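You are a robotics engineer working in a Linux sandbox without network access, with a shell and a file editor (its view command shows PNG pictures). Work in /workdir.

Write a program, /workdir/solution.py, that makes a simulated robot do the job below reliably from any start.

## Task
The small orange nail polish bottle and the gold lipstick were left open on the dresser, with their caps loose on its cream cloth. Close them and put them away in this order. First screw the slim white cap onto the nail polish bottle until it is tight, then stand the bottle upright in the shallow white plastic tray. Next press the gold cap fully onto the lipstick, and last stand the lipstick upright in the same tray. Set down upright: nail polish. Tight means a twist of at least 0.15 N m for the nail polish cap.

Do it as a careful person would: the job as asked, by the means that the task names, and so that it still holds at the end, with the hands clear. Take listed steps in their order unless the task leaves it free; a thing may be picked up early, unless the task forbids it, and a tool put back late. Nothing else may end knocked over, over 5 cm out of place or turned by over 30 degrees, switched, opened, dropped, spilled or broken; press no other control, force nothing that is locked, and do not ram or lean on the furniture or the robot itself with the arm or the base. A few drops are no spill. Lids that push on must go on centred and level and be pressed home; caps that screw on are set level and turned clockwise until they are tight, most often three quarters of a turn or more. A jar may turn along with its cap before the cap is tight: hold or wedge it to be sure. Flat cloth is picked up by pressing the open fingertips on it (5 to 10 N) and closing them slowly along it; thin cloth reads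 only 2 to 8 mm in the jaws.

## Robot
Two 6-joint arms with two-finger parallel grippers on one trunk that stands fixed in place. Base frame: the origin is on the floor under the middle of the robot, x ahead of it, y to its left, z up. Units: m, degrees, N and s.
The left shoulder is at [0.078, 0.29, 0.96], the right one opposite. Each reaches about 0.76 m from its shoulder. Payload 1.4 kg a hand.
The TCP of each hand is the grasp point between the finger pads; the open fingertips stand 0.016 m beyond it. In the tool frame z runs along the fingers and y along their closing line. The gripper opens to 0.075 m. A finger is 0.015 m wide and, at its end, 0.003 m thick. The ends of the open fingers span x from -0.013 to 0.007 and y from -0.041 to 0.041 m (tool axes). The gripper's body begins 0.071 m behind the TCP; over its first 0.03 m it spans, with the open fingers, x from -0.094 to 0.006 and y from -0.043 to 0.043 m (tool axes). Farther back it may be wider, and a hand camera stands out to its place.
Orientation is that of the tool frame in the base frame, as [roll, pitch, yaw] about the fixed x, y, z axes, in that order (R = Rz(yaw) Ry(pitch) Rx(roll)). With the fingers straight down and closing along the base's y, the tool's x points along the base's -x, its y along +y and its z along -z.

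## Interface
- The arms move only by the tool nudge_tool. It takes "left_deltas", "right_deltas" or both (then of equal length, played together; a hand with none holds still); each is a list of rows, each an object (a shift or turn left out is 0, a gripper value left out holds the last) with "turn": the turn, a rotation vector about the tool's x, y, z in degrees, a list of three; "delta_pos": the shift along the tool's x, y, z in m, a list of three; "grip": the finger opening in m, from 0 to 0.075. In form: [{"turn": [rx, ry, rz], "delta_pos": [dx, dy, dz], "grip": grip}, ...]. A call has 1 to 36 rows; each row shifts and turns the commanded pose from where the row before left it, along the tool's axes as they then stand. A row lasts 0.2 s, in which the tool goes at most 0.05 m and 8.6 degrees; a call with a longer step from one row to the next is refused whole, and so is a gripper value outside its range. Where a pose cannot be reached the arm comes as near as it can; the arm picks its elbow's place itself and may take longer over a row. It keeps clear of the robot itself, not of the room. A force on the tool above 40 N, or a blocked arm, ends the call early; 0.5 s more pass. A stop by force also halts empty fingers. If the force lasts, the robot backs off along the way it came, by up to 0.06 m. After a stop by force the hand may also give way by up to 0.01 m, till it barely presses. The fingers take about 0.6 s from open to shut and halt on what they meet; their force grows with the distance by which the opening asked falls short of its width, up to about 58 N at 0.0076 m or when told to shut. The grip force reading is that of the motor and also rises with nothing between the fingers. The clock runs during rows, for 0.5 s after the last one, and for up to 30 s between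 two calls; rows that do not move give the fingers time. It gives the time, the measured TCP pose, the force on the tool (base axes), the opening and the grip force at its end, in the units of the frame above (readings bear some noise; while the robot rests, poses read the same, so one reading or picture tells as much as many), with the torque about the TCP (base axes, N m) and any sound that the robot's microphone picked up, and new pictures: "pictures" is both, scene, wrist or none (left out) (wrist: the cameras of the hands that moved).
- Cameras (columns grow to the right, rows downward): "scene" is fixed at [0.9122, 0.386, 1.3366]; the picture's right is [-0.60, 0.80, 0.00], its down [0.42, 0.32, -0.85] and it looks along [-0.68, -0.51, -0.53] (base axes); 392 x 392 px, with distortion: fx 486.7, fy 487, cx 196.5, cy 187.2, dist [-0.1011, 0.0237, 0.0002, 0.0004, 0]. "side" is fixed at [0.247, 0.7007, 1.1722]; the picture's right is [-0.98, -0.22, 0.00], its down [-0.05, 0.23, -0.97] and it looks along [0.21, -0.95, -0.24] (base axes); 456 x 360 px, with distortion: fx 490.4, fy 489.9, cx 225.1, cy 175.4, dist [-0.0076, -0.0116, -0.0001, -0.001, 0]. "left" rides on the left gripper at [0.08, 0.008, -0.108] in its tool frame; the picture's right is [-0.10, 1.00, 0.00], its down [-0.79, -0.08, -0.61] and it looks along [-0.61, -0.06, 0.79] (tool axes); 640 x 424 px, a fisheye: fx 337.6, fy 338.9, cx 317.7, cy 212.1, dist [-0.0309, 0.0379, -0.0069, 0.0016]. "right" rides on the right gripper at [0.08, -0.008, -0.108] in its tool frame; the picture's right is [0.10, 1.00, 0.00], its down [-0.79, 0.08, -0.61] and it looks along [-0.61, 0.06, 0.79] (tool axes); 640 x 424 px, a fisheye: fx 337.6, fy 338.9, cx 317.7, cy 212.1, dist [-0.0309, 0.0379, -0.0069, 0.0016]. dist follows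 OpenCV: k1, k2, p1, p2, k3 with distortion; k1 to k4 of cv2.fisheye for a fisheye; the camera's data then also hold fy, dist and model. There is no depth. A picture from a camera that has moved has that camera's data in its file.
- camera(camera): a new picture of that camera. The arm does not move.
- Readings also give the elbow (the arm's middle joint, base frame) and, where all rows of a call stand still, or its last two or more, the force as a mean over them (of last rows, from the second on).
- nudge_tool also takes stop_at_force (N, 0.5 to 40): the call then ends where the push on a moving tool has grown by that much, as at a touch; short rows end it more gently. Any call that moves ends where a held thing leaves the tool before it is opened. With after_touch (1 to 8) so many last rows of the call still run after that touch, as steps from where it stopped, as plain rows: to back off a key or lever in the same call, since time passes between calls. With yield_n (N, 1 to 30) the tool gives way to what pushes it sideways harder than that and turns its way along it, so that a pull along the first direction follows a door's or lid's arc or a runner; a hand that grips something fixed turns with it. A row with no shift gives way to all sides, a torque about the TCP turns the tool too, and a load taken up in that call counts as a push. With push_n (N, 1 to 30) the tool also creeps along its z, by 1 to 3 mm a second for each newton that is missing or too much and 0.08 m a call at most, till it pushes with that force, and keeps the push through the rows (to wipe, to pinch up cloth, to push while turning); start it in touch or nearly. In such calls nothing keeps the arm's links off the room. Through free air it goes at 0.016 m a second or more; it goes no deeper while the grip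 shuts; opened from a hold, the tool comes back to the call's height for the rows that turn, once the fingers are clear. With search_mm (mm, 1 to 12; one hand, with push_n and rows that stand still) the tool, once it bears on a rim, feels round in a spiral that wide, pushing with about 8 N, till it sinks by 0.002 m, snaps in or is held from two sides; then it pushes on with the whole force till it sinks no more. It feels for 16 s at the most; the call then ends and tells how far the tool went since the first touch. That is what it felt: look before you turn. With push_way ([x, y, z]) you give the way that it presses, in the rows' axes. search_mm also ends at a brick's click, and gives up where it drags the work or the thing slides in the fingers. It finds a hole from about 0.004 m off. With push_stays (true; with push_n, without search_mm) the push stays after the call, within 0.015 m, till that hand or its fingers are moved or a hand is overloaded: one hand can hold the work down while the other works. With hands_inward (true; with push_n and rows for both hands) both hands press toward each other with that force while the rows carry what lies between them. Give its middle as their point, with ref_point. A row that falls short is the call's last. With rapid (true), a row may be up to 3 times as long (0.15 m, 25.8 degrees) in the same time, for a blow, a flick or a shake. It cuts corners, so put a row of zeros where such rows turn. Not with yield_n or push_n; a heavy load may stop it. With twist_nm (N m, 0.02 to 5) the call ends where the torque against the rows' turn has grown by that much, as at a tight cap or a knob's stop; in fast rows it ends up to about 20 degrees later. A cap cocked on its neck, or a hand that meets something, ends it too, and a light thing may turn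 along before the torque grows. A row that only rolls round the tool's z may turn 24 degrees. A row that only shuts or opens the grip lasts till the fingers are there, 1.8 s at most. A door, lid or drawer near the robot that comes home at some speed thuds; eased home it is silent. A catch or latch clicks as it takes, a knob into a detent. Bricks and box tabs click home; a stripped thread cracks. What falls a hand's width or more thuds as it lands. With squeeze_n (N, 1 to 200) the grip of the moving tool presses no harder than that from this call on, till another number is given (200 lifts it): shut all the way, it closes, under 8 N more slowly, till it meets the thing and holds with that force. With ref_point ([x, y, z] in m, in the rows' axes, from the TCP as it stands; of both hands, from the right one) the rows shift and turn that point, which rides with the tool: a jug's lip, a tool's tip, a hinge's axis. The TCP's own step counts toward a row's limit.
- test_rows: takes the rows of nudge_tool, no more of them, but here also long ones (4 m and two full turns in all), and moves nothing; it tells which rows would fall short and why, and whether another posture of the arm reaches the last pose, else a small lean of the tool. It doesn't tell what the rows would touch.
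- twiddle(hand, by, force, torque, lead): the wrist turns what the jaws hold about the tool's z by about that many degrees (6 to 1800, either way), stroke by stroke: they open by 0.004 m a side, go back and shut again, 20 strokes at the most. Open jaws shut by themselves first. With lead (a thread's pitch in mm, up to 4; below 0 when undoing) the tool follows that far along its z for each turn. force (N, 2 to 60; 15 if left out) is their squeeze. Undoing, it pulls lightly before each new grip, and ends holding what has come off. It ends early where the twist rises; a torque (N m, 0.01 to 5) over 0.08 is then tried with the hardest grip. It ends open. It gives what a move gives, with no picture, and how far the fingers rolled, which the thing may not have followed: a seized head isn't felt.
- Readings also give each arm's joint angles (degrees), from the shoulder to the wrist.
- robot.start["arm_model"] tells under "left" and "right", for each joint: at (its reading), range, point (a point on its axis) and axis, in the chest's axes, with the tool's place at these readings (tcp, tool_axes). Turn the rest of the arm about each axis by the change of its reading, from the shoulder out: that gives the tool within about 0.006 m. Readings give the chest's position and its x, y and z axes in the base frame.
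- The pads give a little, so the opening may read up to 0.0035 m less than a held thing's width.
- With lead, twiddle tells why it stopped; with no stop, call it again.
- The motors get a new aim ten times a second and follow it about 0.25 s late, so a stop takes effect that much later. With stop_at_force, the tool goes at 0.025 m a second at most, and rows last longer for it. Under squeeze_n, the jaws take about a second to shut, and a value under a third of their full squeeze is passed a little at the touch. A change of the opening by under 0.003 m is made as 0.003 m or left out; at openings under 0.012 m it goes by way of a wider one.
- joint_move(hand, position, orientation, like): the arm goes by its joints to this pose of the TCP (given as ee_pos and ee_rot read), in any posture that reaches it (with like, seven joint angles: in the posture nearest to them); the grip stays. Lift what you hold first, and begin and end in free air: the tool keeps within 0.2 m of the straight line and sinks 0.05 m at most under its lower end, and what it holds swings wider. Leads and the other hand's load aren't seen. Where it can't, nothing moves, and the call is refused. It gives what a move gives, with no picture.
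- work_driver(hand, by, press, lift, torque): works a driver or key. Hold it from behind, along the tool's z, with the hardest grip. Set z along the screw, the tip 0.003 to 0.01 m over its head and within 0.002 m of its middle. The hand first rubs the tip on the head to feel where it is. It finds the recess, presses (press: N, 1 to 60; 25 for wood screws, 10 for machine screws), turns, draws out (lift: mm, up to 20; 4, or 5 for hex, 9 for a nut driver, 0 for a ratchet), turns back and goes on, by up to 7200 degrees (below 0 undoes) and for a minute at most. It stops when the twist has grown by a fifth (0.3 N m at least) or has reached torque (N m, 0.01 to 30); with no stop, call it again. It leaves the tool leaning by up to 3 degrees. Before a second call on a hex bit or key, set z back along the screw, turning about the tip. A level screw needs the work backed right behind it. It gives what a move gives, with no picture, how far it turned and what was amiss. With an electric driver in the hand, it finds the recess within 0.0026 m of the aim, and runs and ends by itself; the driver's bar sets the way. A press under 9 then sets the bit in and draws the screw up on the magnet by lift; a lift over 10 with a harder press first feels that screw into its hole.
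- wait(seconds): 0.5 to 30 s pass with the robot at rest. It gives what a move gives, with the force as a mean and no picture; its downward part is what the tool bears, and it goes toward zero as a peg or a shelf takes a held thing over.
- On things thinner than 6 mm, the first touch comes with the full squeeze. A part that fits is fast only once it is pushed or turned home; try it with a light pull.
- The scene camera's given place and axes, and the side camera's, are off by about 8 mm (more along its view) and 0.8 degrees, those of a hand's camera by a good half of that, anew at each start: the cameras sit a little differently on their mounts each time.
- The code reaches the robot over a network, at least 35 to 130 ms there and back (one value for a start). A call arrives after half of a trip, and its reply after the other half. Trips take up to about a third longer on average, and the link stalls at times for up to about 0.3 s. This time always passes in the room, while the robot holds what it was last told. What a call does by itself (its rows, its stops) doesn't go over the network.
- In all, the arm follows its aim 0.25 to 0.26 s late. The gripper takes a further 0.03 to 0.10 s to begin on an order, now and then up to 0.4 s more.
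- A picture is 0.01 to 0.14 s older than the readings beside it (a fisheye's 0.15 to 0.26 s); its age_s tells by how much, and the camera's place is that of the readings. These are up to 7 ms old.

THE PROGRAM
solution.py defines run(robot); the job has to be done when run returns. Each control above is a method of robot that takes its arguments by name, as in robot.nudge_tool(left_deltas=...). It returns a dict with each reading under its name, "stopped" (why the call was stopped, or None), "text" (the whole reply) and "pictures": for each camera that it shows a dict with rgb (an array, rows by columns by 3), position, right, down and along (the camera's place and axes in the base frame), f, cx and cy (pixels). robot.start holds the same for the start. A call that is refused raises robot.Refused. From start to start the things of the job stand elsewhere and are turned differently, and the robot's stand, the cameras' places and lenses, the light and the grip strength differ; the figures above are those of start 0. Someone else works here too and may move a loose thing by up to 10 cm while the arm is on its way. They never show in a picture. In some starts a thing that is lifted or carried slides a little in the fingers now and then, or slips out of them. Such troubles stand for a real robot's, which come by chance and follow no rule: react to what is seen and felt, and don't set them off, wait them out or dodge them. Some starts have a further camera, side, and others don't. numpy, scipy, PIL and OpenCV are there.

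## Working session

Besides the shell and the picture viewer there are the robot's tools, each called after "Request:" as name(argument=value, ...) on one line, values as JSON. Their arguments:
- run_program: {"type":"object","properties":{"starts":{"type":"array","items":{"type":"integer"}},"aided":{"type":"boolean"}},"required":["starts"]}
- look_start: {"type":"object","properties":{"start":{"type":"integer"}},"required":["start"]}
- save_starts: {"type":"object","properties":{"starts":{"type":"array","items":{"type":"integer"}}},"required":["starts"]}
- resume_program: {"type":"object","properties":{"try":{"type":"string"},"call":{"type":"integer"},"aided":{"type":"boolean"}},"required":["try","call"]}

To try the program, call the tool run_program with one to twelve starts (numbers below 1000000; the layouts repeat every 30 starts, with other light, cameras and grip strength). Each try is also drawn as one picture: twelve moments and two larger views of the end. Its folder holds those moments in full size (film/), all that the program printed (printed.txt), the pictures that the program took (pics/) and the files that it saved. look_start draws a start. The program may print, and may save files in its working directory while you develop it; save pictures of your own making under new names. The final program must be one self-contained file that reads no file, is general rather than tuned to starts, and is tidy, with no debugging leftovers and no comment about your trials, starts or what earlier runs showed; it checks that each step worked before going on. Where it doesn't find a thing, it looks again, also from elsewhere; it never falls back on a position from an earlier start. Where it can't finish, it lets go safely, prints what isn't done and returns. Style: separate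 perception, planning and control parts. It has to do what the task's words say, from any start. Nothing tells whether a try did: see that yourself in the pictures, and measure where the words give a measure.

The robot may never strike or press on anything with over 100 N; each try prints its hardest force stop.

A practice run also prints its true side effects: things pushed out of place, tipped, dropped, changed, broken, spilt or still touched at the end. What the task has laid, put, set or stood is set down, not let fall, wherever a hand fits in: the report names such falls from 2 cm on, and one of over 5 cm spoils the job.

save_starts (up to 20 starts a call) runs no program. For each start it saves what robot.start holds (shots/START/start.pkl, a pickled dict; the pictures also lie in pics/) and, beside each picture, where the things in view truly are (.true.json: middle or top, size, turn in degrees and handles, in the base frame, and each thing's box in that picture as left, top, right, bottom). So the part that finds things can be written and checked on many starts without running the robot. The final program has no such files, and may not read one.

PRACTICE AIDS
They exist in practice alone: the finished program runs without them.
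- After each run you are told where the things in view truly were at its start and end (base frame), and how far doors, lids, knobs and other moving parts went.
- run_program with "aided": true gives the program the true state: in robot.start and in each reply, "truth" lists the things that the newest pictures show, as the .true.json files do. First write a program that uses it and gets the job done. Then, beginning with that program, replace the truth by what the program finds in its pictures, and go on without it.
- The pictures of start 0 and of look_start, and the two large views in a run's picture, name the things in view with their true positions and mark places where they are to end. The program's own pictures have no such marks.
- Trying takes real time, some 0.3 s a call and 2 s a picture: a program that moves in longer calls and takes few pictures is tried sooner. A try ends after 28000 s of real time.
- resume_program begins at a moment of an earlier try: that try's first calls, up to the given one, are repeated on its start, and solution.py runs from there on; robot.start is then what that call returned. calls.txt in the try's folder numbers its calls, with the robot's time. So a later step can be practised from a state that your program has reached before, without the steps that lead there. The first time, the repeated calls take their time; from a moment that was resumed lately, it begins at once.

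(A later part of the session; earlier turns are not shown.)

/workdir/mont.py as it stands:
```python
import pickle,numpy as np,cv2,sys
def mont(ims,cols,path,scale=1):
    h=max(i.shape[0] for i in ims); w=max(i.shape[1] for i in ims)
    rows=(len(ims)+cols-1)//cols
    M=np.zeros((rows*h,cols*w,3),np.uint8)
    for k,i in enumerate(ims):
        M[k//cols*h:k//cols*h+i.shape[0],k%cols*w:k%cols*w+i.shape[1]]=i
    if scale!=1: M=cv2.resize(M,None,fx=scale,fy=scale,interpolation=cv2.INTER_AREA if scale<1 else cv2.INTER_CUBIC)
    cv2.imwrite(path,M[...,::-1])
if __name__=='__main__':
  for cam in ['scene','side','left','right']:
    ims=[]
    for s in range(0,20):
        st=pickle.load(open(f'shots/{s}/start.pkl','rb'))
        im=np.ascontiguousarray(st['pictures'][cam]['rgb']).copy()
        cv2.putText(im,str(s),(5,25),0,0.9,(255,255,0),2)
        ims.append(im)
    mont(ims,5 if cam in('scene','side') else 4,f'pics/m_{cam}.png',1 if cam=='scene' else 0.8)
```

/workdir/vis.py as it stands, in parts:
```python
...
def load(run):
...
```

```bash
cd /workdir && ls && wc -l src/*.py && cat src/0_geometry.py
```

```text
devlib.py
exp.py
fing.py
fing2.py
finger.pkl
kin.py
lay.py
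mont.py
off.pkl
off.py
off2.pkl
off2.py
off3.pkl
off3.py
pics
plot.py
prof.pkl
prof.py
runs
sfm.py
shots
show.py
solution.py
src
start0
t_det.py
vis.py
  156 src/0_geometry.py
  272 src/1_images.py
  186 src/2_tracker.py
  614 total
"""Close the nail polish and the lipstick, and stand both in the tray.

Lengths are in metres and angles in radians, unless a name or a comment says
otherwise. A pose is a 4 x 4 matrix in the robot's base frame.
"""
import cv2
import numpy as np
from scipy.spatial.transform import Rotation

MM = 1e-3
DEG = np.pi / 180
UP = np.array([0.0, 0.0, 1.0])
LEFT, RIGHT = "left", "right"
BOTTLE, WHITE_CAP = "nail polish bottle", "white cap"
LIPSTICK, GOLD_CAP = "lipstick", "gold cap"
TABLE = "dresser top"


class Trouble(Exception):
    """A step did not work out; the message says what."""


# =============================================================================
# Geometry
# =============================================================================

def unit(v):
    return v / (np.linalg.norm(v, axis=-1, keepdims=True) + 1e-12)


def rotation(vector):
    angle = np.sqrt(np.dot(vector, vector)) + 1e-15
    x, y, z = np.asarray(vector) / angle
    k = np.array([[0, -z, y], [z, 0, -x], [-y, x, 0]])
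    return np.eye(3) + np.sin(angle) * k + (1 - np.cos(angle)) * k @ k


def rotation_vector(matrix):
    return Rotation.from_matrix(matrix).as_rotvec()


def pose(position=(0, 0, 0), axes=None):
    out = np.eye(4)
    out[:3, 3] = position
    if axes is not None:
        out[:3, :3] = axes
    return out


def offset(six):
    """The pose of a shift and a rotation vector."""
    return pose(six[:3], rotation(six[3:]))


def inverse(p):
    return pose(-p[:3, :3].T @ p[:3, 3], p[:3, :3].T)


def place(p, points):
    return np.asarray(points) @ p[:3, :3].T + p[:3, 3]


def shifted(p, shift):
    return pose(p[:3, 3] + shift, p[:3, :3])


def turned(p, vector, pivot):
    """The pose after a turn by a rotation vector about a point."""
    turn = rotation(vector)
    return pose(pivot + turn @ (p[:3, 3] - pivot), turn @ p[:3, :3])


def turn_between(a, b):
    """The rotation vector that takes direction a to direction b."""
    normal = np.cross(a, b)
    return unit(normal) * np.arctan2(np.linalg.norm(normal), np.dot(a, b))


def difference(a, b):
    """Shift and rotation vector (base axes) that take pose a to pose b."""
    return np.r_[b[:3, 3] - a[:3, 3], rotation_vector(b[:3, :3] @ a[:3, :3].T)]


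def line(a, b, step, angle_step):
    """Poses on the straight way from a (left out) to b."""
    gap = difference(a, b)
    count = int(max(np.linalg.norm(gap[:3]) / step, np.linalg.norm(gap[3:]) / angle_step)) + 1
    return [pose(a[:3, 3] + gap[:3] * t, rotation(gap[3:] * t) @ a[:3, :3])
            for t in np.arange(1, count + 1) / count]


def heading(azimuth):
    return np.array([np.cos(azimuth), np.sin(azimuth), 0.0])


def azimuth_of(v):
    return np.arctan2(v[1], v[0])


def hand_axes(azimuth, pitch):
    """Tool axes with the fingers raised from straight down by pitch, toward azimuth."""
    return rotation(UP * azimuth) @ rotation([0, -pitch, 0]) @ np.diag([-1.0, 1.0, -1.0])


def axes_along(direction):
    """Axes whose z is the given direction."""
    return rotation(turn_between(UP, unit(direction)))


class Arm:
    """Kinematics of one arm, from the model that the robot reports."""

    JOINTS = [0, 1, 3, 4, 5, 6]

    def __init__(self, start, side):
        model = start["arm_model"][side]
        chest = pose(start["chest position"], np.array(start["chest axes"]).T)
        self.home = np.array(model["at"])[self.JOINTS] * DEG
        self.limits = np.array(model["range"])[self.JOINTS] * DEG
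        self.points = place(chest, np.array(model["point"])[self.JOINTS])
        self.axes = unit(np.array(model["axis"])[self.JOINTS] @ chest[:3, :3].T)
        tool_axes = Rotation.from_matrix(np.array(model["tool_axes"]).T).as_matrix()
        self.tool = chest @ pose(model["tcp"], tool_axes)
        self.base = self.points[0]

    def chain(self, q):
        """The tool's pose, and each joint's point and axis."""
        turn, shift, points, axes = np.eye(3), np.zeros(3), [], []
        for point, axis, angle in zip(self.points, self.axes, q - self.home):
            points.append(turn @ point + shift)
            axes.append(turn @ axis)
            step = rotation(axes[-1] * angle)
            turn, shift = step @ turn, step @ (shift - points[-1]) + points[-1]
        return pose(shift, turn) @ self.tool, np.array(points), np.array(axes)

    def forward(self, q):
        return self.chain(q)[0]

    def jacobian(self, q):
        tool, points, axes = self.chain(q)
        return np.r_[np.cross(axes, tool[:3, 3] - points).T, axes.T]

    def solve(self, goal, q, margin=0.0):
        """Joint angles for a tool pose, and by how much they miss it."""
        weight = np.array([1, 1, 1, 0.2, 0.2, 0.2])
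        for _ in range(40):
            error = difference(self.forward(q), goal) * weight
            if np.linalg.norm(error) < 0.01 * MM:
                break
            jac = self.jacobian(q) * weight[:, None]
            step = jac.T @ np.linalg.solve(jac @ jac.T + 3e-5 * np.eye(6), error)
            step *= min(1, 20 * DEG / np.abs(step).max())
            q = np.clip(q + step, self.limits[:, 0] + margin, self.limits[:, 1] - margin)
        return q, np.linalg.norm(error)
```

```bash
cd /workdir && cat src/1_images.py
```

```text
# =============================================================================
# Perception: shapes, pictures and outlines
# =============================================================================

class Solid:
    """A thing that is round about its z axis; profile rows are (radius, height) in mm."""

    def __init__(self, paint, profile):
        self.paint = paint
        self.profile = np.array([(0, 0)] + profile + [(0, profile[-1][1])]) * MM
        self.radius, self.height = self.profile.max(axis=0)

    def radius_at(self, z):
        heights = self.profile[:, 1] + 1e-9 * np.arange(len(self.profile))
        return np.interp(z, heights, self.profile[:, 0], 0, 0)

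    def hides(self, points, eye, beyond=0.0):
        """Which points are behind or in the solid (own frame), seen from eye."""
        rays = unit(points - eye)
        nearest = rays @ (UP * self.height / 2 - eye)
        depths = nearest[:, None] + np.arange(-36, 37) * MM
        probes = eye + rays[:, None] * depths[..., None]
        inside = np.hypot(probes[..., 0], probes[..., 1]) < self.radius_at(probes[..., 2])
        return (inside & (depths < np.linalg.norm(points - eye, axis=1)[:, None] + beyond)).any(axis=1)

    def outline(self, eye, step):
        """Points of the silhouette seen from eye and their outward normals (own frame)."""
        distance, rows = np.hypot(eye[0], eye[1]), []
        sides = np.diff(self.profile, axis=0)
        normals = unit(sides[:, ::-1] * [1, -1])
        for i, (corner, side, normal) in enumerate(zip(self.profile, sides, normals)):
            graze = (corner[0] * normal[0] - normal[1] * (eye[2] - corner[1])) / (distance * normal[0] + 1e-12)
            if abs(graze) < 1:
                count = int(np.linalg.norm(side) / step + 0.5)
                rows += [(*(corner + side * (k + 0.5) / count), sign * np.arccos(graze), *unit(side), 0, *normal)
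                         for k in range(count) for sign in (1, -1)]
            if i and sides[i - 1, 0] * side[1] > sides[i - 1, 1] * side[0]:
                angles = np.arange(-np.pi, np.pi, step / corner[0])
                to_eye = np.c_[distance * np.cos(angles), np.full(len(angles), eye[2])] - corner
                rim = (to_eye @ normal > 0) != (to_eye @ normals[i - 1] > 0)
                rows += [(*corner, angle, 0, 0, 1, *(normal + normals[i - 1])) for angle in angles[rim]]
        r, z, angle, run_r, run_z, run_round, out_r, out_z = np.array(rows).T[..., None]
        angle = angle + azimuth_of(eye)
        radial = np.c_[np.cos(angle), np.sin(angle), 0 * angle]
        points = r * radial + z * UP
        normal = unit(np.cross(run_r * radial + run_z * UP + run_round * np.cross(UP, radial), eye - points))
        normal *= np.sign((normal * (out_r * radial + out_z * UP)).sum(axis=1, keepdims=True))
        free = ~self.hides(points + 0.3 * MM * normal, eye, beyond=1.0)
        return points[free], normal[free]


SOLIDS = {
    BOTTLE: Solid("orange", [(13.3, 0), (14.7, 2.7), (13.6, 29.9), (5.7, 36.3), (5.7, 43.5)]),
    LIPSTICK: Solid("gold", [(8.2, 0), (8.9, 0.8), (8.9, 24.8), (7.4, 25.8), (7.4, 48.6), (5.9, 49.4),
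                             (5.9, 57.7), (2.2, 65.8)]),
    GOLD_CAP: Solid("gold", [(9.6, 0), (9.6, 44.8), (8.9, 45.5)]),
    WHITE_CAP: Solid("white", [(8.1, 0), (6.0, 32.6), (5.3, 33.3)]),
}

# A finger's edge in the tool frame, y outward from its pad: down the pad's far side, then up its back.
FINGER_EDGE = np.array([(-40.1, 0, -35), (-21.5, 0, -6), (-13.2, 0, 6), (-3.6, 0, 15.7), (7.5, 0, 15.3),
                        (7.5, 2.5, 13.6), (7.3, 7.3, -12), (7.7, 22.2, -49)]) * MM


def sample(image, pixels):
    """The image's values at an array of (column, row) places."""
    flat = pixels.reshape(-1, 2).astype(np.float32)
    padded = np.resize(flat, (len(flat) // 1024 + 1, 1024, 2))
    values = cv2.remap(image, padded, None, cv2.INTER_LINEAR, borderMode=cv2.BORDER_CONSTANT)
    return values.reshape((-1,) + image.shape[2:])[:len(flat)].reshape(pixels.shape[:-1] + image.shape[2:])


def ramp(x, low, high):
    return np.clip((x - low) / (high - low), 0, 1)


class View:
    """A picture of a hand's fisheye camera."""

    def __init__(self, picture, tint=None):
        self.rgb = cv2.GaussianBlur(picture["rgb"].astype(np.float32), (0, 0), 0.5)
        axes = np.array([picture["right"], picture["down"], picture["along"]]).T
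        self.read_pose = pose(picture["position"], Rotation.from_matrix(axes).as_matrix())
        self.pose = self.read_pose
        self.focal = np.array([picture["f"], picture["fy"]])
        self.centre = np.array([picture["cx"], picture["cy"]])
        self.distortion = np.r_[np.array(picture["dist"])[::-1], 1]
        self.fingers = np.zeros(self.rgb.shape[:2], np.float32)
        self.tint = self.cloth_tint() if tint is None else tint
        self.paints = self.paint_maps()

    @property
    def eye(self):
        return self.pose[:3, 3]

    def project(self, points):
        local = (points - self.eye) @ self.pose[:3, :3]
        aside = np.hypot(local[..., 0], local[..., 1]) + 1e-12
        angle = np.minimum(np.arctan2(aside, local[..., 2]), 1.6)
        scale = angle * np.polyval(self.distortion, angle ** 2) / aside
        return local[..., :2] * scale[..., None] * self.focal + self.centre

    def shows(self, pixels, margin=4):
        """Which pixels lie in the picture and beside the fingers."""
        size = np.array(self.rgb.shape[1::-1])
        return ((pixels > margin) & (pixels < size - 1 - margin)).all(axis=-1) & (sample(self.fingers, pixels) < 0.5)

    def cloth_tint(self):
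        """The colour of the bright, pale part of the picture, which is mostly cloth."""
        pixels = self.rgb[::3, ::3].reshape(-1, 3)
        pixels = pixels[(pixels.min(axis=1) > 0.6 * pixels.max(axis=1)) & (pixels.max(axis=1) < 250)]
        bright = pixels[pixels.sum(axis=1) > np.percentile(pixels.sum(axis=1), 70)]
        return np.median(bright / bright[:, :1], axis=0)

    def paint_maps(self):
        """For each paint, how well each pixel matches it, from 0 to 1."""
        balanced = cv2.GaussianBlur(self.rgb, (0, 0), 0.7) / (255 * self.tint).astype(np.float32)
        hue, saturation, value = cv2.split(cv2.cvtColor(balanced, cv2.COLOR_RGB2HSV))
        hue = (hue + 120) % 360 - 120
        value = value / np.percentile(value, 92)
        vivid = ramp(saturation, 0.2, 0.45) * ramp(value, 0.15, 0.35)
        smooth = cv2.GaussianBlur(balanced, (0, 0), 1.0)
        blueness = np.log((smooth[..., 2] + 0.02) / (smooth[..., 0] + 0.02))
        pale = ramp(value, 0.35, 0.55) * ramp(saturation, 0.34, 0.24)
        return {"orange": vivid * ramp(np.abs(hue - 21), 13, 7),
                "gold": vivid * ramp(np.abs(hue - 44), 16, 10),
                "pink": vivid * ramp(np.abs(hue + 14), 24, 14),
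                "white": pale * ramp(blueness, -0.02, 0.09)}


class Outline:
    """Points of an edge in space with their pixels and the pixel directions across it."""

    def __init__(self, view, points, normals):
        self.view, self.points, self.pixels = view, points, view.project(points)
        slopes = np.stack([view.project(points + 1e-5 * e) - self.pixels for e in np.eye(3)], axis=-1) / 1e-5
        along = np.einsum("nij,nj->ni", slopes, np.cross(normals, points - view.eye))
        self.across = unit(along[:, ::-1] * [1, -1])
        self.across *= np.sign(np.einsum("ni,nij,nj->n", self.across, slopes, normals))[:, None]
        self.gain = np.einsum("ni,nij->nj", self.across, slopes)

    def rows(self):
        """How far each point moves across the edge (pixels) under a twist about the base's origin."""
        return np.c_[self.gain, np.cross(self.points, self.gain)]

    def beside(self, image, distance, shifts=np.zeros(2)):
        return sample(image, self.pixels + distance * self.across + shifts[..., None, :])

    def edges(self, reach, shading, faint):
        """Distance across to the strongest near edge, and how clear it is (0 to 1).

        shading is the weight of a step in brightness beside one in colour; a
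        step of the size faint counts half.
        """
        steps = np.arange(-reach - 2, reach + 2.01, 0.25)
        probes = self.pixels[:, None] + steps[:, None] * self.across[:, None]
        along = (self.across[:, ::-1] * [1, -1])[:, None]
        colours = sum(sample(self.view.rgb, probes + k * along) for k in (-1, 0, 1)) / 3
        change, colour = colours[:, 8:] - colours[:, :-8], unit(colours[:, 8:] + colours[:, :-8])
        size = np.sqrt(np.maximum((change ** 2).sum(-1) - (1 - shading ** 2) * (change * colour).sum(-1) ** 2, 0))
        steps, before, here, after = steps[5:-5], size[:, :-2], size[:, 1:-1], size[:, 2:]
        peaks = (here >= after) & (here > before) & (np.abs(steps) <= reach)
        merit = peaks * here * np.exp(-(steps / reach) ** 2)
        best = np.arange(len(merit)), merit.argmax(axis=1)
        bend = before[best] - 2 * here[best] + after[best] - 1e-6
        distance = steps[best[1]] + 0.25 * np.clip(0.5 * (before[best] - after[best]) / bend, -1, 1)
        return distance, peaks[best] * here[best] ** 2 / (here[best] ** 2 + faint ** 2)


def paint_image(view, name):
    paint = view.paints[SOLIDS[name].paint]
    return np.maximum(paint, view.paints["pink"]) if name == LIPSTICK else paint


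def solid_outline(view, name, where, others=(), step=1.2 * MM):
    """The outline of a thing at a pose, less what the other (name, pose) pairs and the fingers hide."""
    points, normals = SOLIDS[name].outline(place(inverse(where), view.eye), step)
    points, normals = place(where, points), normals @ where[:3, :3].T
    free = view.shows(view.project(points))
    for other, there in others:
        back = inverse(there)
        free &= ~SOLIDS[other].hides(place(back, points + 0.3 * MM * normals), place(back, view.eye))
    return Outline(view, points[free], normals[free]), free.mean()


def outline_match(outline, name, shifts):
    """How well the picture shows a thing's outline at each of the pixel shifts, up to about 1."""
    view, paint = outline.view, paint_image(outline.view, name)
    inside, outside = outline.beside(paint, -2, shifts), outline.beside(paint, 2, shifts)
    step = outline.beside(view.rgb, -1.5, shifts), outline.beside(view.rgb, 1.5, shifts)
    contrast = np.linalg.norm(step[0] - step[1], axis=-1) / (step[0].sum(axis=-1) + step[1].sum(axis=-1) + 60)
    return (0.6 * (inside - outside) + 0.4 * inside * ramp(contrast, 0.005, 0.05)).mean(axis=-1)


def best_shift(outline, name, reach):
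    """The pixel shift within reach at which a thing's outline fits best, and how well."""
    shift = np.zeros(2)
    for span, step in ((reach, 2 if reach > 8 else 1), (1.5, 0.5)):
        ticks = np.arange(-span, span + 0.01, step)
        shifts = shift + np.stack(np.meshgrid(ticks, ticks), axis=-1).reshape(-1, 2)
        match = outline_match(outline, name, shifts)
        best = np.argmax(match - 0.05 * (shifts ** 2).sum(axis=1) / reach ** 2)
        shift = shifts[best]
    return shift, match[best]


def finger_outline(view, tool, opening):
    points, runs = [], []
    for sign in (1, -1):
        edge = place(tool, (FINGER_EDGE + [0, opening / 2, 0]) * [1, sign, 1])
        pad_in_view = sign * place(inverse(tool), view.eye)[1] < opening / 2 - 12 * MM
        for a, b in list(zip(edge, edge[1:]))[0 if pad_in_view else 4:]:
            count = int(np.linalg.norm(b - a) / (1.5 * MM))
            points += [a + (b - a) * (k + 0.5) / count for k in range(count)]
            runs += [b - a] * count
    return Outline(view, np.array(points), unit(np.cross(runs, np.array(points) - view.eye)))


def finger_mask(view, tool, opening):
    mask = np.zeros(view.rgb.shape[:2], np.float32)
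    root = np.array([(7.7, 22, -64), (7.7, 0, -64), (-60, 0, -64)]) * MM
    for sign in (1, -1):
        corners = place(tool, (np.r_[FINGER_EDGE, root] + [0, opening / 2 + 0.7 * MM, 0]) * [1, sign, 1])
        cv2.fillPoly(mask, [np.round(view.project(corners)).astype(np.int32)], 1)
    return mask


def finger_shift(view, tool, opening):
    """The shift of the camera (tool axes) at which the fingers' edges fit the picture best."""
    outline = finger_outline(view, tool, opening)
    ticks = np.arange(-15, 16) * MM
    shifts = np.stack(np.meshgrid(ticks, ticks, ticks[::2]), axis=-1).reshape(-1, 3) @ view.pose[:3, :3].T
    image = cv2.GaussianBlur(np.log(view.rgb + 25), (0, 0), 1.3)
    pixels, across = view.project(outline.points[::3] - shifts[:, None]), 2 * outline.across[::3]
    contrast = np.linalg.norm(sample(image, pixels + across) - sample(image, pixels - across), axis=-1)
    return shifts[np.minimum(contrast, 0.4).mean(axis=1).argmax()] @ tool[:3, :3]


def search(view, name, middles, axes):
    """The best places for a thing among the given middles and axis directions: (match, pose) pairs."""
    solid, paint = SOLIDS[name], paint_image(view, name)
    pixels = view.project(middles)
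    middles = middles[(sample(paint, pixels) > 0.35) & view.shows(pixels)][:, None]
    rays = unit(middles - view.eye)
    levels = np.linspace(0.1, 0.92, 7) * solid.height
    radii = solid.radius_at(levels)[:, None]
    found = []
    for axis in axes:
        aside = unit(np.cross(rays, axis))
        spine = middles + (levels[:, None] - solid.height / 2) * axis
        ends = np.array([[-1.0], [1.0]])
        onward = unit(np.cross(aside, rays))
        away = unit(np.cross(axis, aside)) * np.sign(-rays @ axis)[..., None]
        rims = middles + ends * (solid.height / 2 * axis + solid.profile[[1, -2], :1] * away)
        score = 0.3 * sample(paint, view.project(spine)).mean(axis=1)
        for edge, outward, weight in ((spine + radii * aside, aside, 0.2), (spine - radii * aside, -aside, 0.2),
                                      (rims, ends * onward, 0.3)):
            inside, outside = (sample(paint, view.project(edge + gap * outward)) for gap in (-2.5 * MM, 2.5 * MM))
            score += weight * (inside - outside).mean(axis=1)
        found += [(score[i], middles[i, 0], axis) for i in np.argsort(-score)[:60]]
    found.sort(key=lambda entry: -entry[0])
    places, seen = [], []
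    for _, middle, axis in found:
        if len(places) < 8 and all(np.linalg.norm(middle - m) > 12 * MM or axis @ a < 0.9 for m, a in seen):
            seen.append((middle, axis))
            where = pose(middle - axis * solid.height / 2, axes_along(axis))
            outline, share = solid_outline(view, name, where, step=2 * MM)
            if share > 0.6:
                places.append((best_shift(outline, name, 2)[1], where))
    return sorted(places, key=lambda entry: -entry[0])
```

```bash
cd /workdir && cat src/2_tracker.py; cat devlib.py
```

```text
# =============================================================================
# Perception: where the hands and the things truly are
# =============================================================================

def spread(*millimetres_and_degrees):
    return np.array(millimetres_and_degrees) * ([MM] * 3 + [DEG] * 3)


class Tracker:
    """An iterated Kalman filter over the arms' errors and the things' poses.

    Each arm has offsets of its joints, an offset of its camera's mount and
    some play that changes as it moves. Each thing has a pose on a carrier:
    the dresser top, a hand or another thing. The measurements are edges of
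    the things and of the fingers in the hands' pictures.
    """

    JOINT_OFFSETS = np.array([0.4, 2, 2, 2.5, 2, 2.5]) * DEG
    MOUNT = spread(4, 4, 4, 0.3, 0.3, 0.3)
    PLAY = spread(1.5, 1.5, 1.5, 0.25, 0.25, 0.25)
    STANDING = spread(20, 20, 0.2, 0.1, 0.1, 0.1)
    EDGE_NOISE = 1.2
    SEEN = {"orange": 0.3, "gold": 0.3, "white": 0.2}

    def __init__(self, start, arms):
        self.arms, self.blocks, sigmas = arms, {}, []
        for key, sigma in ([((side, "joints"), self.JOINT_OFFSETS) for side in arms]
                           + [((side, "mount"), self.MOUNT) for side in arms]
                           + [((side, "play"), self.PLAY) for side in arms]
                           + [(TABLE, [0.05])] + [(name, self.STANDING) for name in SOLIDS]):
            self.blocks[key] = slice(len(sigmas), len(sigmas) + len(sigma))
            sigmas += list(sigma)
        self.state, self.covariance = np.zeros(len(sigmas)), np.diag(np.square(sigmas))
        self.state[self.blocks[TABLE]] = 0.8
        self.things, self.joints, self.openings, self.tints, self.mounts = {}, {}, {}, {}, {}
        self.read(start)
        for side in arms:
            self.mounts[side] = inverse(read_pose(start, side)) @ View(start["pictures"][side]).read_pose

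    def read(self, reply):
        """Take over the arms' readings; the play changes as the arms move."""
        for side, arm in self.arms.items():
            rough = np.array(reply[side + "_joint angles"])[Arm.JOINTS] * DEG
            q = arm.solve(read_pose(reply, side), rough)[0]
            travel = np.abs(q - self.joints.get(side, q)).max()
            keep = np.exp(-travel / (40 * DEG) - 0.02 * (travel > 0.1 * DEG))
            block = self.blocks[side, "play"]
            self.state[block] *= keep
            self.covariance[block] *= keep
            self.covariance[:, block] *= keep
            self.loosen((side, "play"), self.PLAY * np.sqrt(1 - keep ** 2))
            self.joints[side], self.openings[side] = q, reply[side + "_width"]

    def loosen(self, key, sigma):
        block = self.blocks[key]
        self.covariance[block, block] += np.diag(np.square(sigma))

    def put(self, name, carrier, where, sigma):
        """Note that a thing is at about this pose and rides on that carrier."""
        block = self.blocks[name]
        self.things[name] = carrier, inverse(self.poses()[carrier]) @ where
        self.state[block] = self.covariance[block] = self.covariance[:, block] = 0
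        self.loosen(name, sigma)

    def forget(self, name):
        for rider in [n for n, (carrier, _) in self.things.items() if carrier == name]:
            self.forget(rider)
        self.things.pop(name, None)

    def poses(self, state=None):
        """The true poses of the dresser top, the tools, their cameras and the known things."""
        state = self.state if state is None else state
        out = {TABLE: pose(UP * state[self.blocks[TABLE]])}
        for side, arm in self.arms.items():
            joints, mount, play = (state[self.blocks[side, part]] for part in ("joints", "mount", "play"))
            out[side] = arm.forward(self.joints[side] + joints) @ offset(play)
            out[side, "camera"] = out[side] @ self.mounts[side] @ offset(mount)
        for name in sorted(self.things, key=lambda n: self.things[n][0] in SOLIDS):
            carrier, seat = self.things[name]
            out[name] = out[carrier] @ seat @ offset(state[self.blocks[name]])
        return out

    def __getitem__(self, key):
        return self.poses()[key]

    @property
    def table_height(self):
        return self.state[self.blocks[TABLE]][0]

    def joints_for(self, side, goal, near, margin=0.0):
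        """The joint readings at which the tool is truly at goal, and by how much they miss it."""
        offsets = self.state[self.blocks[side, "joints"]]
        goal = goal @ inverse(offset(self.state[self.blocks[side, "play"]]))
        arm = self.arms[side]
        q, miss = arm.solve(goal, near + offsets, margin)
        return q - offsets, miss

    def slopes(self):
        """For each pose, its twist about the base's origin per unit of each state variable."""
        backs = {key: inverse(p) for key, p in self.poses().items()}
        slopes = {key: np.zeros((6, len(self.state))) for key in backs}
        for i, nudge in enumerate(np.eye(len(self.state)) * 1e-6):
            for key, p in self.poses(self.state + nudge).items():
                m = p @ backs[key]
                slopes[key][:, i] = np.r_[m[:3, 3], m[2, 1], m[0, 2], m[1, 0]] / 1e-6
        return slopes

    def view(self, side, picture):
        view = View(picture, self.tints.get(side))
        self.aim(side, view)
        return view

    def aim(self, side, view):
        """Give a view the best known pose of its camera; return all poses."""
        poses = self.poses()
        view.pose = poses[side, "camera"]
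        view.fingers = finger_mask(view, poses[side], self.openings[side])
        return poses

    def fit(self, side, view, measure, reaches):
        """Update the filter; measure(poses, reach) lists (key, outline, distances, weights)."""
        prior, slopes = self.state.copy(), self.slopes()
        scale = np.sqrt(np.diag(self.covariance))
        information = np.linalg.inv(self.covariance / np.outer(scale, scale))
        for reach in reaches:
            total, pull = information.copy(), information @ ((prior - self.state) / scale)
            for key, outline, distances, weights in measure(self.aim(side, view), reach):
                rows = outline.rows() @ (slopes[key] - slopes[side, "camera"]) * scale
                weights = weights / self.EDGE_NOISE ** 2
                total += rows.T @ (rows * weights[:, None])
                pull += rows.T @ (distances * weights)
            self.state += np.linalg.solve(total, pull) * scale
        self.covariance = np.linalg.inv(total) * np.outer(scale, scale)
        self.aim(side, view)

    def fit_fingers(self, side, view, first=False):
        """Learn from the fingers' edges how the camera sits on the hand."""
        def measure(poses, reach):
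            outline = finger_outline(view, poses[side], self.openings[side])
            distances, clear = outline.edges(reach, 1.0, 20)
            return [(side, outline, distances, clear / (1 + (4 * distances / reach) ** 2))]

        if first:
            shift = finger_shift(view, self[side], self.openings[side])
            self.state[self.blocks[side, "mount"]][:3] += shift @ self.mounts[side][:3, :3]
        self.fit(side, view, measure, (4, 3, 2, 2) if first else (2, 2))

    def outline(self, view, name, poses, step=1.2 * MM):
        others = [(other, poses[other]) for other in self.things if other != name]
        return solid_outline(view, name, poses[name], others, step)

    def fit_things(self, side, view, names):
        """Follow the named things in a view; return how well each was seen (None: hidden)."""
        poses, slopes, matches, shifts = self.aim(side, view), self.slopes(), {}, {}
        for name in names:
            outline, share = self.outline(view, name, poses, 2 * MM)
            matches[name] = None
            if share > 0.3:
                rows = outline.rows() @ (slopes[name] - slopes[side, "camera"])
                doubt = np.sqrt(((rows @ self.covariance) * rows).sum(axis=1).max())
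                shift, matches[name] = best_shift(outline, name, np.clip(3 * doubt, 5, 30))
                if matches[name] > self.SEEN[SOLIDS[name].paint]:
                    shifts[name] = outline.across @ shift

        def measure(poses, reach):
            for name in shifts:
                if reach is None:
                    outline = self.outline(view, name, poses, 2 * MM)[0]
                    yield name, outline, shifts[name], np.full(len(shifts[name]), 0.2)
                    continue
                outline = self.outline(view, name, poses)[0]
                if len(outline.points):
                    distances, clear = outline.edges(reach, 0.4, 6)
                    painted = ramp(outline.beside(paint_image(view, name), -3), 0.05, 0.3)
                    yield name, outline, distances, clear * painted / (1 + (4 * distances / reach) ** 2)

        if shifts:
            self.fit(side, view, measure, (None, 4, 3, 2, 2))
        return matches


def read_pose(reply, side):
    axes = Rotation.from_euler("xyz", reply[side + "_ee_rot"], degrees=True).as_matrix()
    return pose(reply[side + "_ee_pos"], axes)


import numpy as np,pickle,time,os
from scipy.spatial.transform import Rotation as Rot
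np.set_printoptions(precision=4,suppress=True,linewidth=200)
def rv(v): return Rot.from_rotvec(v).as_matrix()
def ori(az,tilt):
    return rv([0,0,np.radians(az)])@rv([0,-np.radians(tilt),0])@np.diag([-1.,1,-1])
class Dev:
    def __init__(s,robot):
        s.r=robot; s.last=robot.start; s.cmd={h:s.pose(h) for h in('left','right')}; s.log=[]; s.truth={}; s.upd(robot.start)
    def upd(s,o):
        if 'left_ee_pos' in o or 'right_ee_pos' in o: s.last={**s.last,**o}
        for t in o.get('truth') or []:
            s.truth[t['name']+('_top' if 'top' in t else '')]=t
        s.log.append({k:v for k,v in o.items() if k!='arm_model'})
        return o
    def pose(s,h):
        return np.array(s.last[h+'_ee_pos']),Rot.from_euler('xyz',s.last[h+'_ee_rot'],degrees=True).as_matrix()
    def rows(s,h,p,R,step=0.03,ang=7,n=None,grip=None):
        p0,R0=s.cmd[h]; w=Rot.from_matrix(R0.T@R).as_rotvec()
        n=n or max(1,int(np.ceil(max(np.linalg.norm(p-p0)/step,np.degrees(np.linalg.norm(w))/ang))))
        rows=[]
        for i in range(n):
            Ri=R0@rv(w*i/n)
            rows.append({'delta_pos':(Ri.T@(p-p0)/n).tolist(),'turn':np.degrees(w/n).tolist()})
        if grip is not None: rows[0]['grip']=grip
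        s.cmd[h]=(np.array(p,float),R)
        return rows
    def go(s,h,p,R,step=0.03,ang=7,n=None,grip=None,still=0,**kw):
        rows=s.rows(h,np.array(p,float),R,step,ang,n,grip)+[{'delta_pos':[0,0,0]}]*still
        o=s.upd(s.r.nudge_tool(**{h+'_deltas':rows},**kw)); s.rep(h,o); return o
    def rep(s,h,o):
        p,R=s.pose(h); pc,Rc=s.cmd[h]
        print(h,'t',o['t'],'p',p,'err mm',np.round((p-pc)*1000,1),'deg',np.round(np.degrees(Rot.from_matrix(R@Rc.T).as_rotvec()),1),'F',o.get(h+'_ft_force'),'T',o.get(h+'_torque'),'w',o.get(h+'_width'),o.get(h+'_grip_force'),o['stopped'])
    def cam(s,c):
        return s.upd(s.r.camera(camera=c))
    def T(s,n): return np.array(s.truth[n]['centre'])
    def save(s): pickle.dump(s.log,open('log.pkl','wb'))
```

```bash
cd /workdir && cat t_det.py; cat show.py; cat lay.py; ls runs; ls runs/005_start0 | head; python3 - <<'E'
import pickle
L=pickle.load(open('runs/005_start0/log.pkl','rb'))
print(L[1]['text'][:1500])
print(L[0]['truth'])
print(L[0].keys())
E
```

```text
import pickle,sys,time,glob
exec(''.join(open(f).read() for f in sorted(glob.glob('src/[012]_*.py'))))
np.set_printoptions(precision=2,suppress=True,linewidth=200)
TN={BOTTLE:'nail polish',WHITE_CAP:'nail polish cap',LIPSTICK:'lipstick',GOLD_CAP:'lipstick cap'}
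def grid(x0,x1,y0,y1,zs,st=3*MM):
    return np.stack(np.meshgrid(np.arange(x0,x1,st),np.arange(y0,y1,st),zs),-1).reshape(-1,3)
for s in range(3):
    L=pickle.load(open(f'runs/005_start{s}/log.pkl','rb')); st=pickle.load(open(f'shots/{s}/start.pkl','rb'))
    tr={t['name']:t for l in L for t in l.get('truth',[])}
    T=Tracker(st,{h:Arm(st,h) for h in(LEFT,RIGHT)}); done=set()
    for k,l in enumerate(L[1:]):
        if 'left_ee_pos' in l: T.read(l); continue
        (h,p),=l['pictures'].items(); t0=time.time(); v=T.view(h,p)
        T.tints.setdefault(h,v.tint)
        T.fit_fingers(h,v,h not in done); done.add(h)
        for n in SOLIDS:
            if n in T.things: continue
            zs=T.table_height+SOLIDS[n].height/2+(np.arange(-24,25,6)*MM if not T.things else np.arange(-3,4,3)*MM)
            f=search(v,n,grid(.3,.8,-.25,.35,zs),[UP])
            print(n,[(round(float(m),2),np.round((w[:3,3]-[*tr[TN[n]]['centre'][:2],.802])*1e3).tolist()) for m,w in f[:5]])
            if f and f[0][0]>0.3: w=f[0][1].copy(); w[2,3]=T.table_height; d=f[0][1][:3,3]-v.eye; w[:3,3]=v.eye+d*(w[2,3]-v.eye[2])/d[2]; T.put(n,TABLE,w,T.STANDING); T.fit_things(h,v,[n])
        m=T.fit_things(h,v,list(T.things)); P=T.poses()
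        if k%6==0 or s==0: print(h[0],[None if x is None else round(float(x),2) for x in m.values()],np.concatenate([(P[n][:2,3]-tr[TN[n]]['centre'][:2])*1e3 for n in T.things]),round(T.table_height,4),round(time.time()-t0,1))
    for h in(LEFT,RIGHT): print(T.state[T.blocks[h,'joints']]/DEG,T.mounts[h][:3,:3]@T.state[T.blocks[h,'mount']][:3]*1e3,T.tints[h])
import sys,cv2,numpy as np
from mont import mont
# usage: show.py out cols scale crop(x0,y0,x1,y1 | -) files...
out,cols,scale,crop=sys.argv[1:5]
ims=[]
for f in sys.argv[5:]:
    im=cv2.imread(f)[...,::-1]
    if 'left' in f or 'right' in f: im=im[::-1,::-1]
    if crop!='-':
        x0,y0,x1,y1=map(int,crop.split(',')); im=im[y0:y1,x0:x1]
    im=cv2.resize(np.ascontiguousarray(im),None,fx=float(scale),fy=float(scale),interpolation=cv2.INTER_CUBIC if float(scale)>=1 else cv2.INTER_AREA)
    cv2.putText(im,f.split('/')[-1][:-4],(3,14),0,0.5,(255,255,0),1)
    ims.append(im)
mont(ims,int(cols),out)
import json,glob,pickle,numpy as np
def truth(s):
    d={}
    for f in glob.glob(f'shots/{s}/pics/*.true.json'):
        for t in json.load(open(f))['things']:
            n=t['name']+('_top' if 'top' in t else '')
            d[n]=t
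    return d
if __name__=='__main__':
  for s in range(40):
    d=truth(s); st=pickle.load(open(f'shots/{s}/start.pkl','rb'))
    print(s,list(st['pictures']),st['left_ee_pos'],st['right_ee_pos'],st['chest position'])
    for n,t in d.items():
        if 'moves' in t: continue
        print('    ',n,t.get('centre',t.get('top')),t.get('size'),t.get('yaw'),t.get('tilt'),t.get('foot_top_z'))
003_start0
004_start0
004_start1
005_start0
005_start1
005_start2
calls.txt
film
film.png
log.pkl
pics
printed.txt
solution.py
t: 1.2
left_ee_pos: [0.2996, 0.1448, 1.0242]
left_ee_rot: [-179.5, 0.1, 179.9]
left_ft_force: [-0.1, -0.6, 0.2]
left_torque: [0.01, 0.0, 0.0]
left_width: 0.075
left_grip_force: 0.1
left_joint angles: [28.5, 11.8, 0.0, 81.4, 86.5, 89.6, 28.4]
left_elbow: [0.125, 0.2651, 1.2181]
right_ee_pos: [0.2496, -0.1969, 1.02]
right_ee_rot: [179.7, 10.0, -170.4]
right_ft_force: [3.0, 2.9, 2.5]
right_torque: [0.01, 0.03, -0.05]
right_width: 0.075
right_grip_force: 0.1
right_joint angles: [27.2, -11.2, 0.0, 104.7, 76.9, 92.7, 17.4]
right_elbow: [0.0321, -0.3141, 1.219]
right joints allow a turn about the tool's z of: [110.0, -150.0]
chest position: [-0.0001, 0.0002, 0.9601]
chest axes: [[1.0, 0.0, 0.0], [0.0, 1.0, 0.0], [0.0, 0.0, 1.0]]
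[{'name': 'nail polish', 'centre': [0.498, 0.042, 0.824], 'size': [0.031, 0.029, 0.044], 'yaw': 34.0, 'tilt': 0, 'foot_top_z': [0.802, 0.846]}, {'name': 'pod tray', 'top': [0.376, -0.111, 0.806], 'size': [0.164, 0.104], 'yaw': -146.0}, {'name': 'lipstick', 'centre': [0.57, -0.04, 0.835], 'size': [0.019, 0.019, 0.066], 'yaw': -131.0, 'tilt': 0, 'foot_top_z': [0.802, 0.868]}, {'name': 'pod tray', 'centre': [0.376, -0.111, 0.819], 'size': [0.17, 0.11, 0.035], 'yaw': -146.0, 'tilt': 0, 'foot_top_z': [0.802, 0.837]}, {'name': 'music box winding key', 'centre': [0.403, -0.202, 0.842], 'handles': [[0.402, -0.201, 0.842]], 'moves': 'turns', 'axis': [0.89, -0.45, 0.0], 'pivot': [0.419, -0.21, 0.842], 'now': -0.0, 'shut_open': [0.0, 360.0]}, {'name': 'music box swan', 'centre': [0.474, -0.236, 0.915], 'moves': 'turns', 'axis': [0.0, 0.0, 1.0], 'pivot': [0.476, -0.238, 0.872], 'now': 0.1, 'shut_open': [0.0, 360.0]}, {'name': 'music box', 'centre': [0.476, -0.238, 0.835], 'size': [0.124, 0.124, 0.066], 'yaw': -117.0, 'tilt': 0, 'foot_top_z': [0.802, 0.868]}, {'name': 'nail polish cap', 'centre': [0.604, 0.122, 0.818], 'size': [0.016, 0.016, 0.034], 'yaw': -47.0, 'tilt': 0, 'foot_top_z': [0.802, 0.835]}, {'name': 'lipstick cap', 'centre': [0.672, 0.049, 0.824], 'size': [0.02, 0.02, 0.046], 'yaw': -47.0, 'tilt': 0, 'foot_top_z': [0.802, 0.847]}, {'name': 'silk flower basket', 'centre': [0.598, -0.247, 0.961], 'size': [0.287, 0.382, 0.32], 'yaw': -47.0, 'tilt': 0, 'foot_top_z': [0.802, 1.121]}]
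dict_keys(['stopped', 'text', 't', 'left_ee_pos', 'left_ee_rot', 'left_ft_force', 'left_torque', 'left_width', 'left_grip_force', 'left_joint angles', 'left_elbow', 'right_ee_pos', 'right_ee_rot', 'right_ft_force', 'right_torque', 'right_width', 'right_grip_force', 'right_joint angles', 'right_elbow', 'chest position', 'chest axes', 'truth', 'pictures'])
```

View /workdir/start0/pics/000_scene.png

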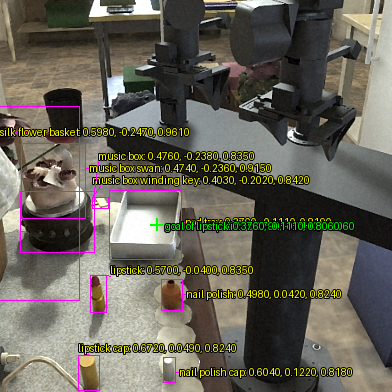

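```bash
cd /workdir && ls runs/005_start0/pics | head -12; head -5 runs/005_start0/calls.txt | cut -c1-200; python3 - <<'E'
import pickle,numpy as np
st=pickle.load(open('shots/0/start.pkl','rb'))
m=st['arm_model']['left']
for k,v in m.items(): print(k,v)
E
python3 show.py pics/a.png 2 1.6 - start0/pics/000_side.png
```

```text
000_left.json
000_left.png
000_right.json
000_right.png
000_scene.json
000_scene.png
000_side.json
000_side.png
003_left.json
003_left.png
005_left.json
005_left.png
1 1.2 s nudge_tool
2 3.1 s nudge_tool
3 3.2 s camera
4 4.9 s nudge_tool
5 5.0 s camera
at [28.51, 11.83, 0.0, 81.38, 86.53, 89.63, 28.37]
range [[-148.0, 173.0], [-88.0, 118.0], [0.0, 0.0], [2.0, 175.0], [-88.0, 88.0], [2.0, 178.0], [-118.0, 118.0]]
point [[0.06, 0.3, -0.0409], [0.0776, 0.2904, 0.0], [0.0776, 0.2904, 0.0], [0.1251, 0.2646, 0.2584], [0.343, 0.1463, 0.3046], [0.378, 0.1273, 0.2308], [0.3434, 0.1458, 0.1953]]
axis [[0.0, 0.0, -1.0], [0.4773, 0.8788, 0.0], [0.0, 0.0, 0.0], [0.4773, 0.8788, 0.0], [0.4773, 0.8788, 0.0], [0.8788, -0.4772, 0.0046], [-0.001, 0.0079, 1.0]]
slides [False, False, False, False, False, False, False]
tcp [0.2995, 0.1449, 0.0643]
tool_axes [[-1.0, 0.0023, -0.001], [0.0023, 1.0, -0.0079], [0.001, -0.0079, -1.0]]
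```

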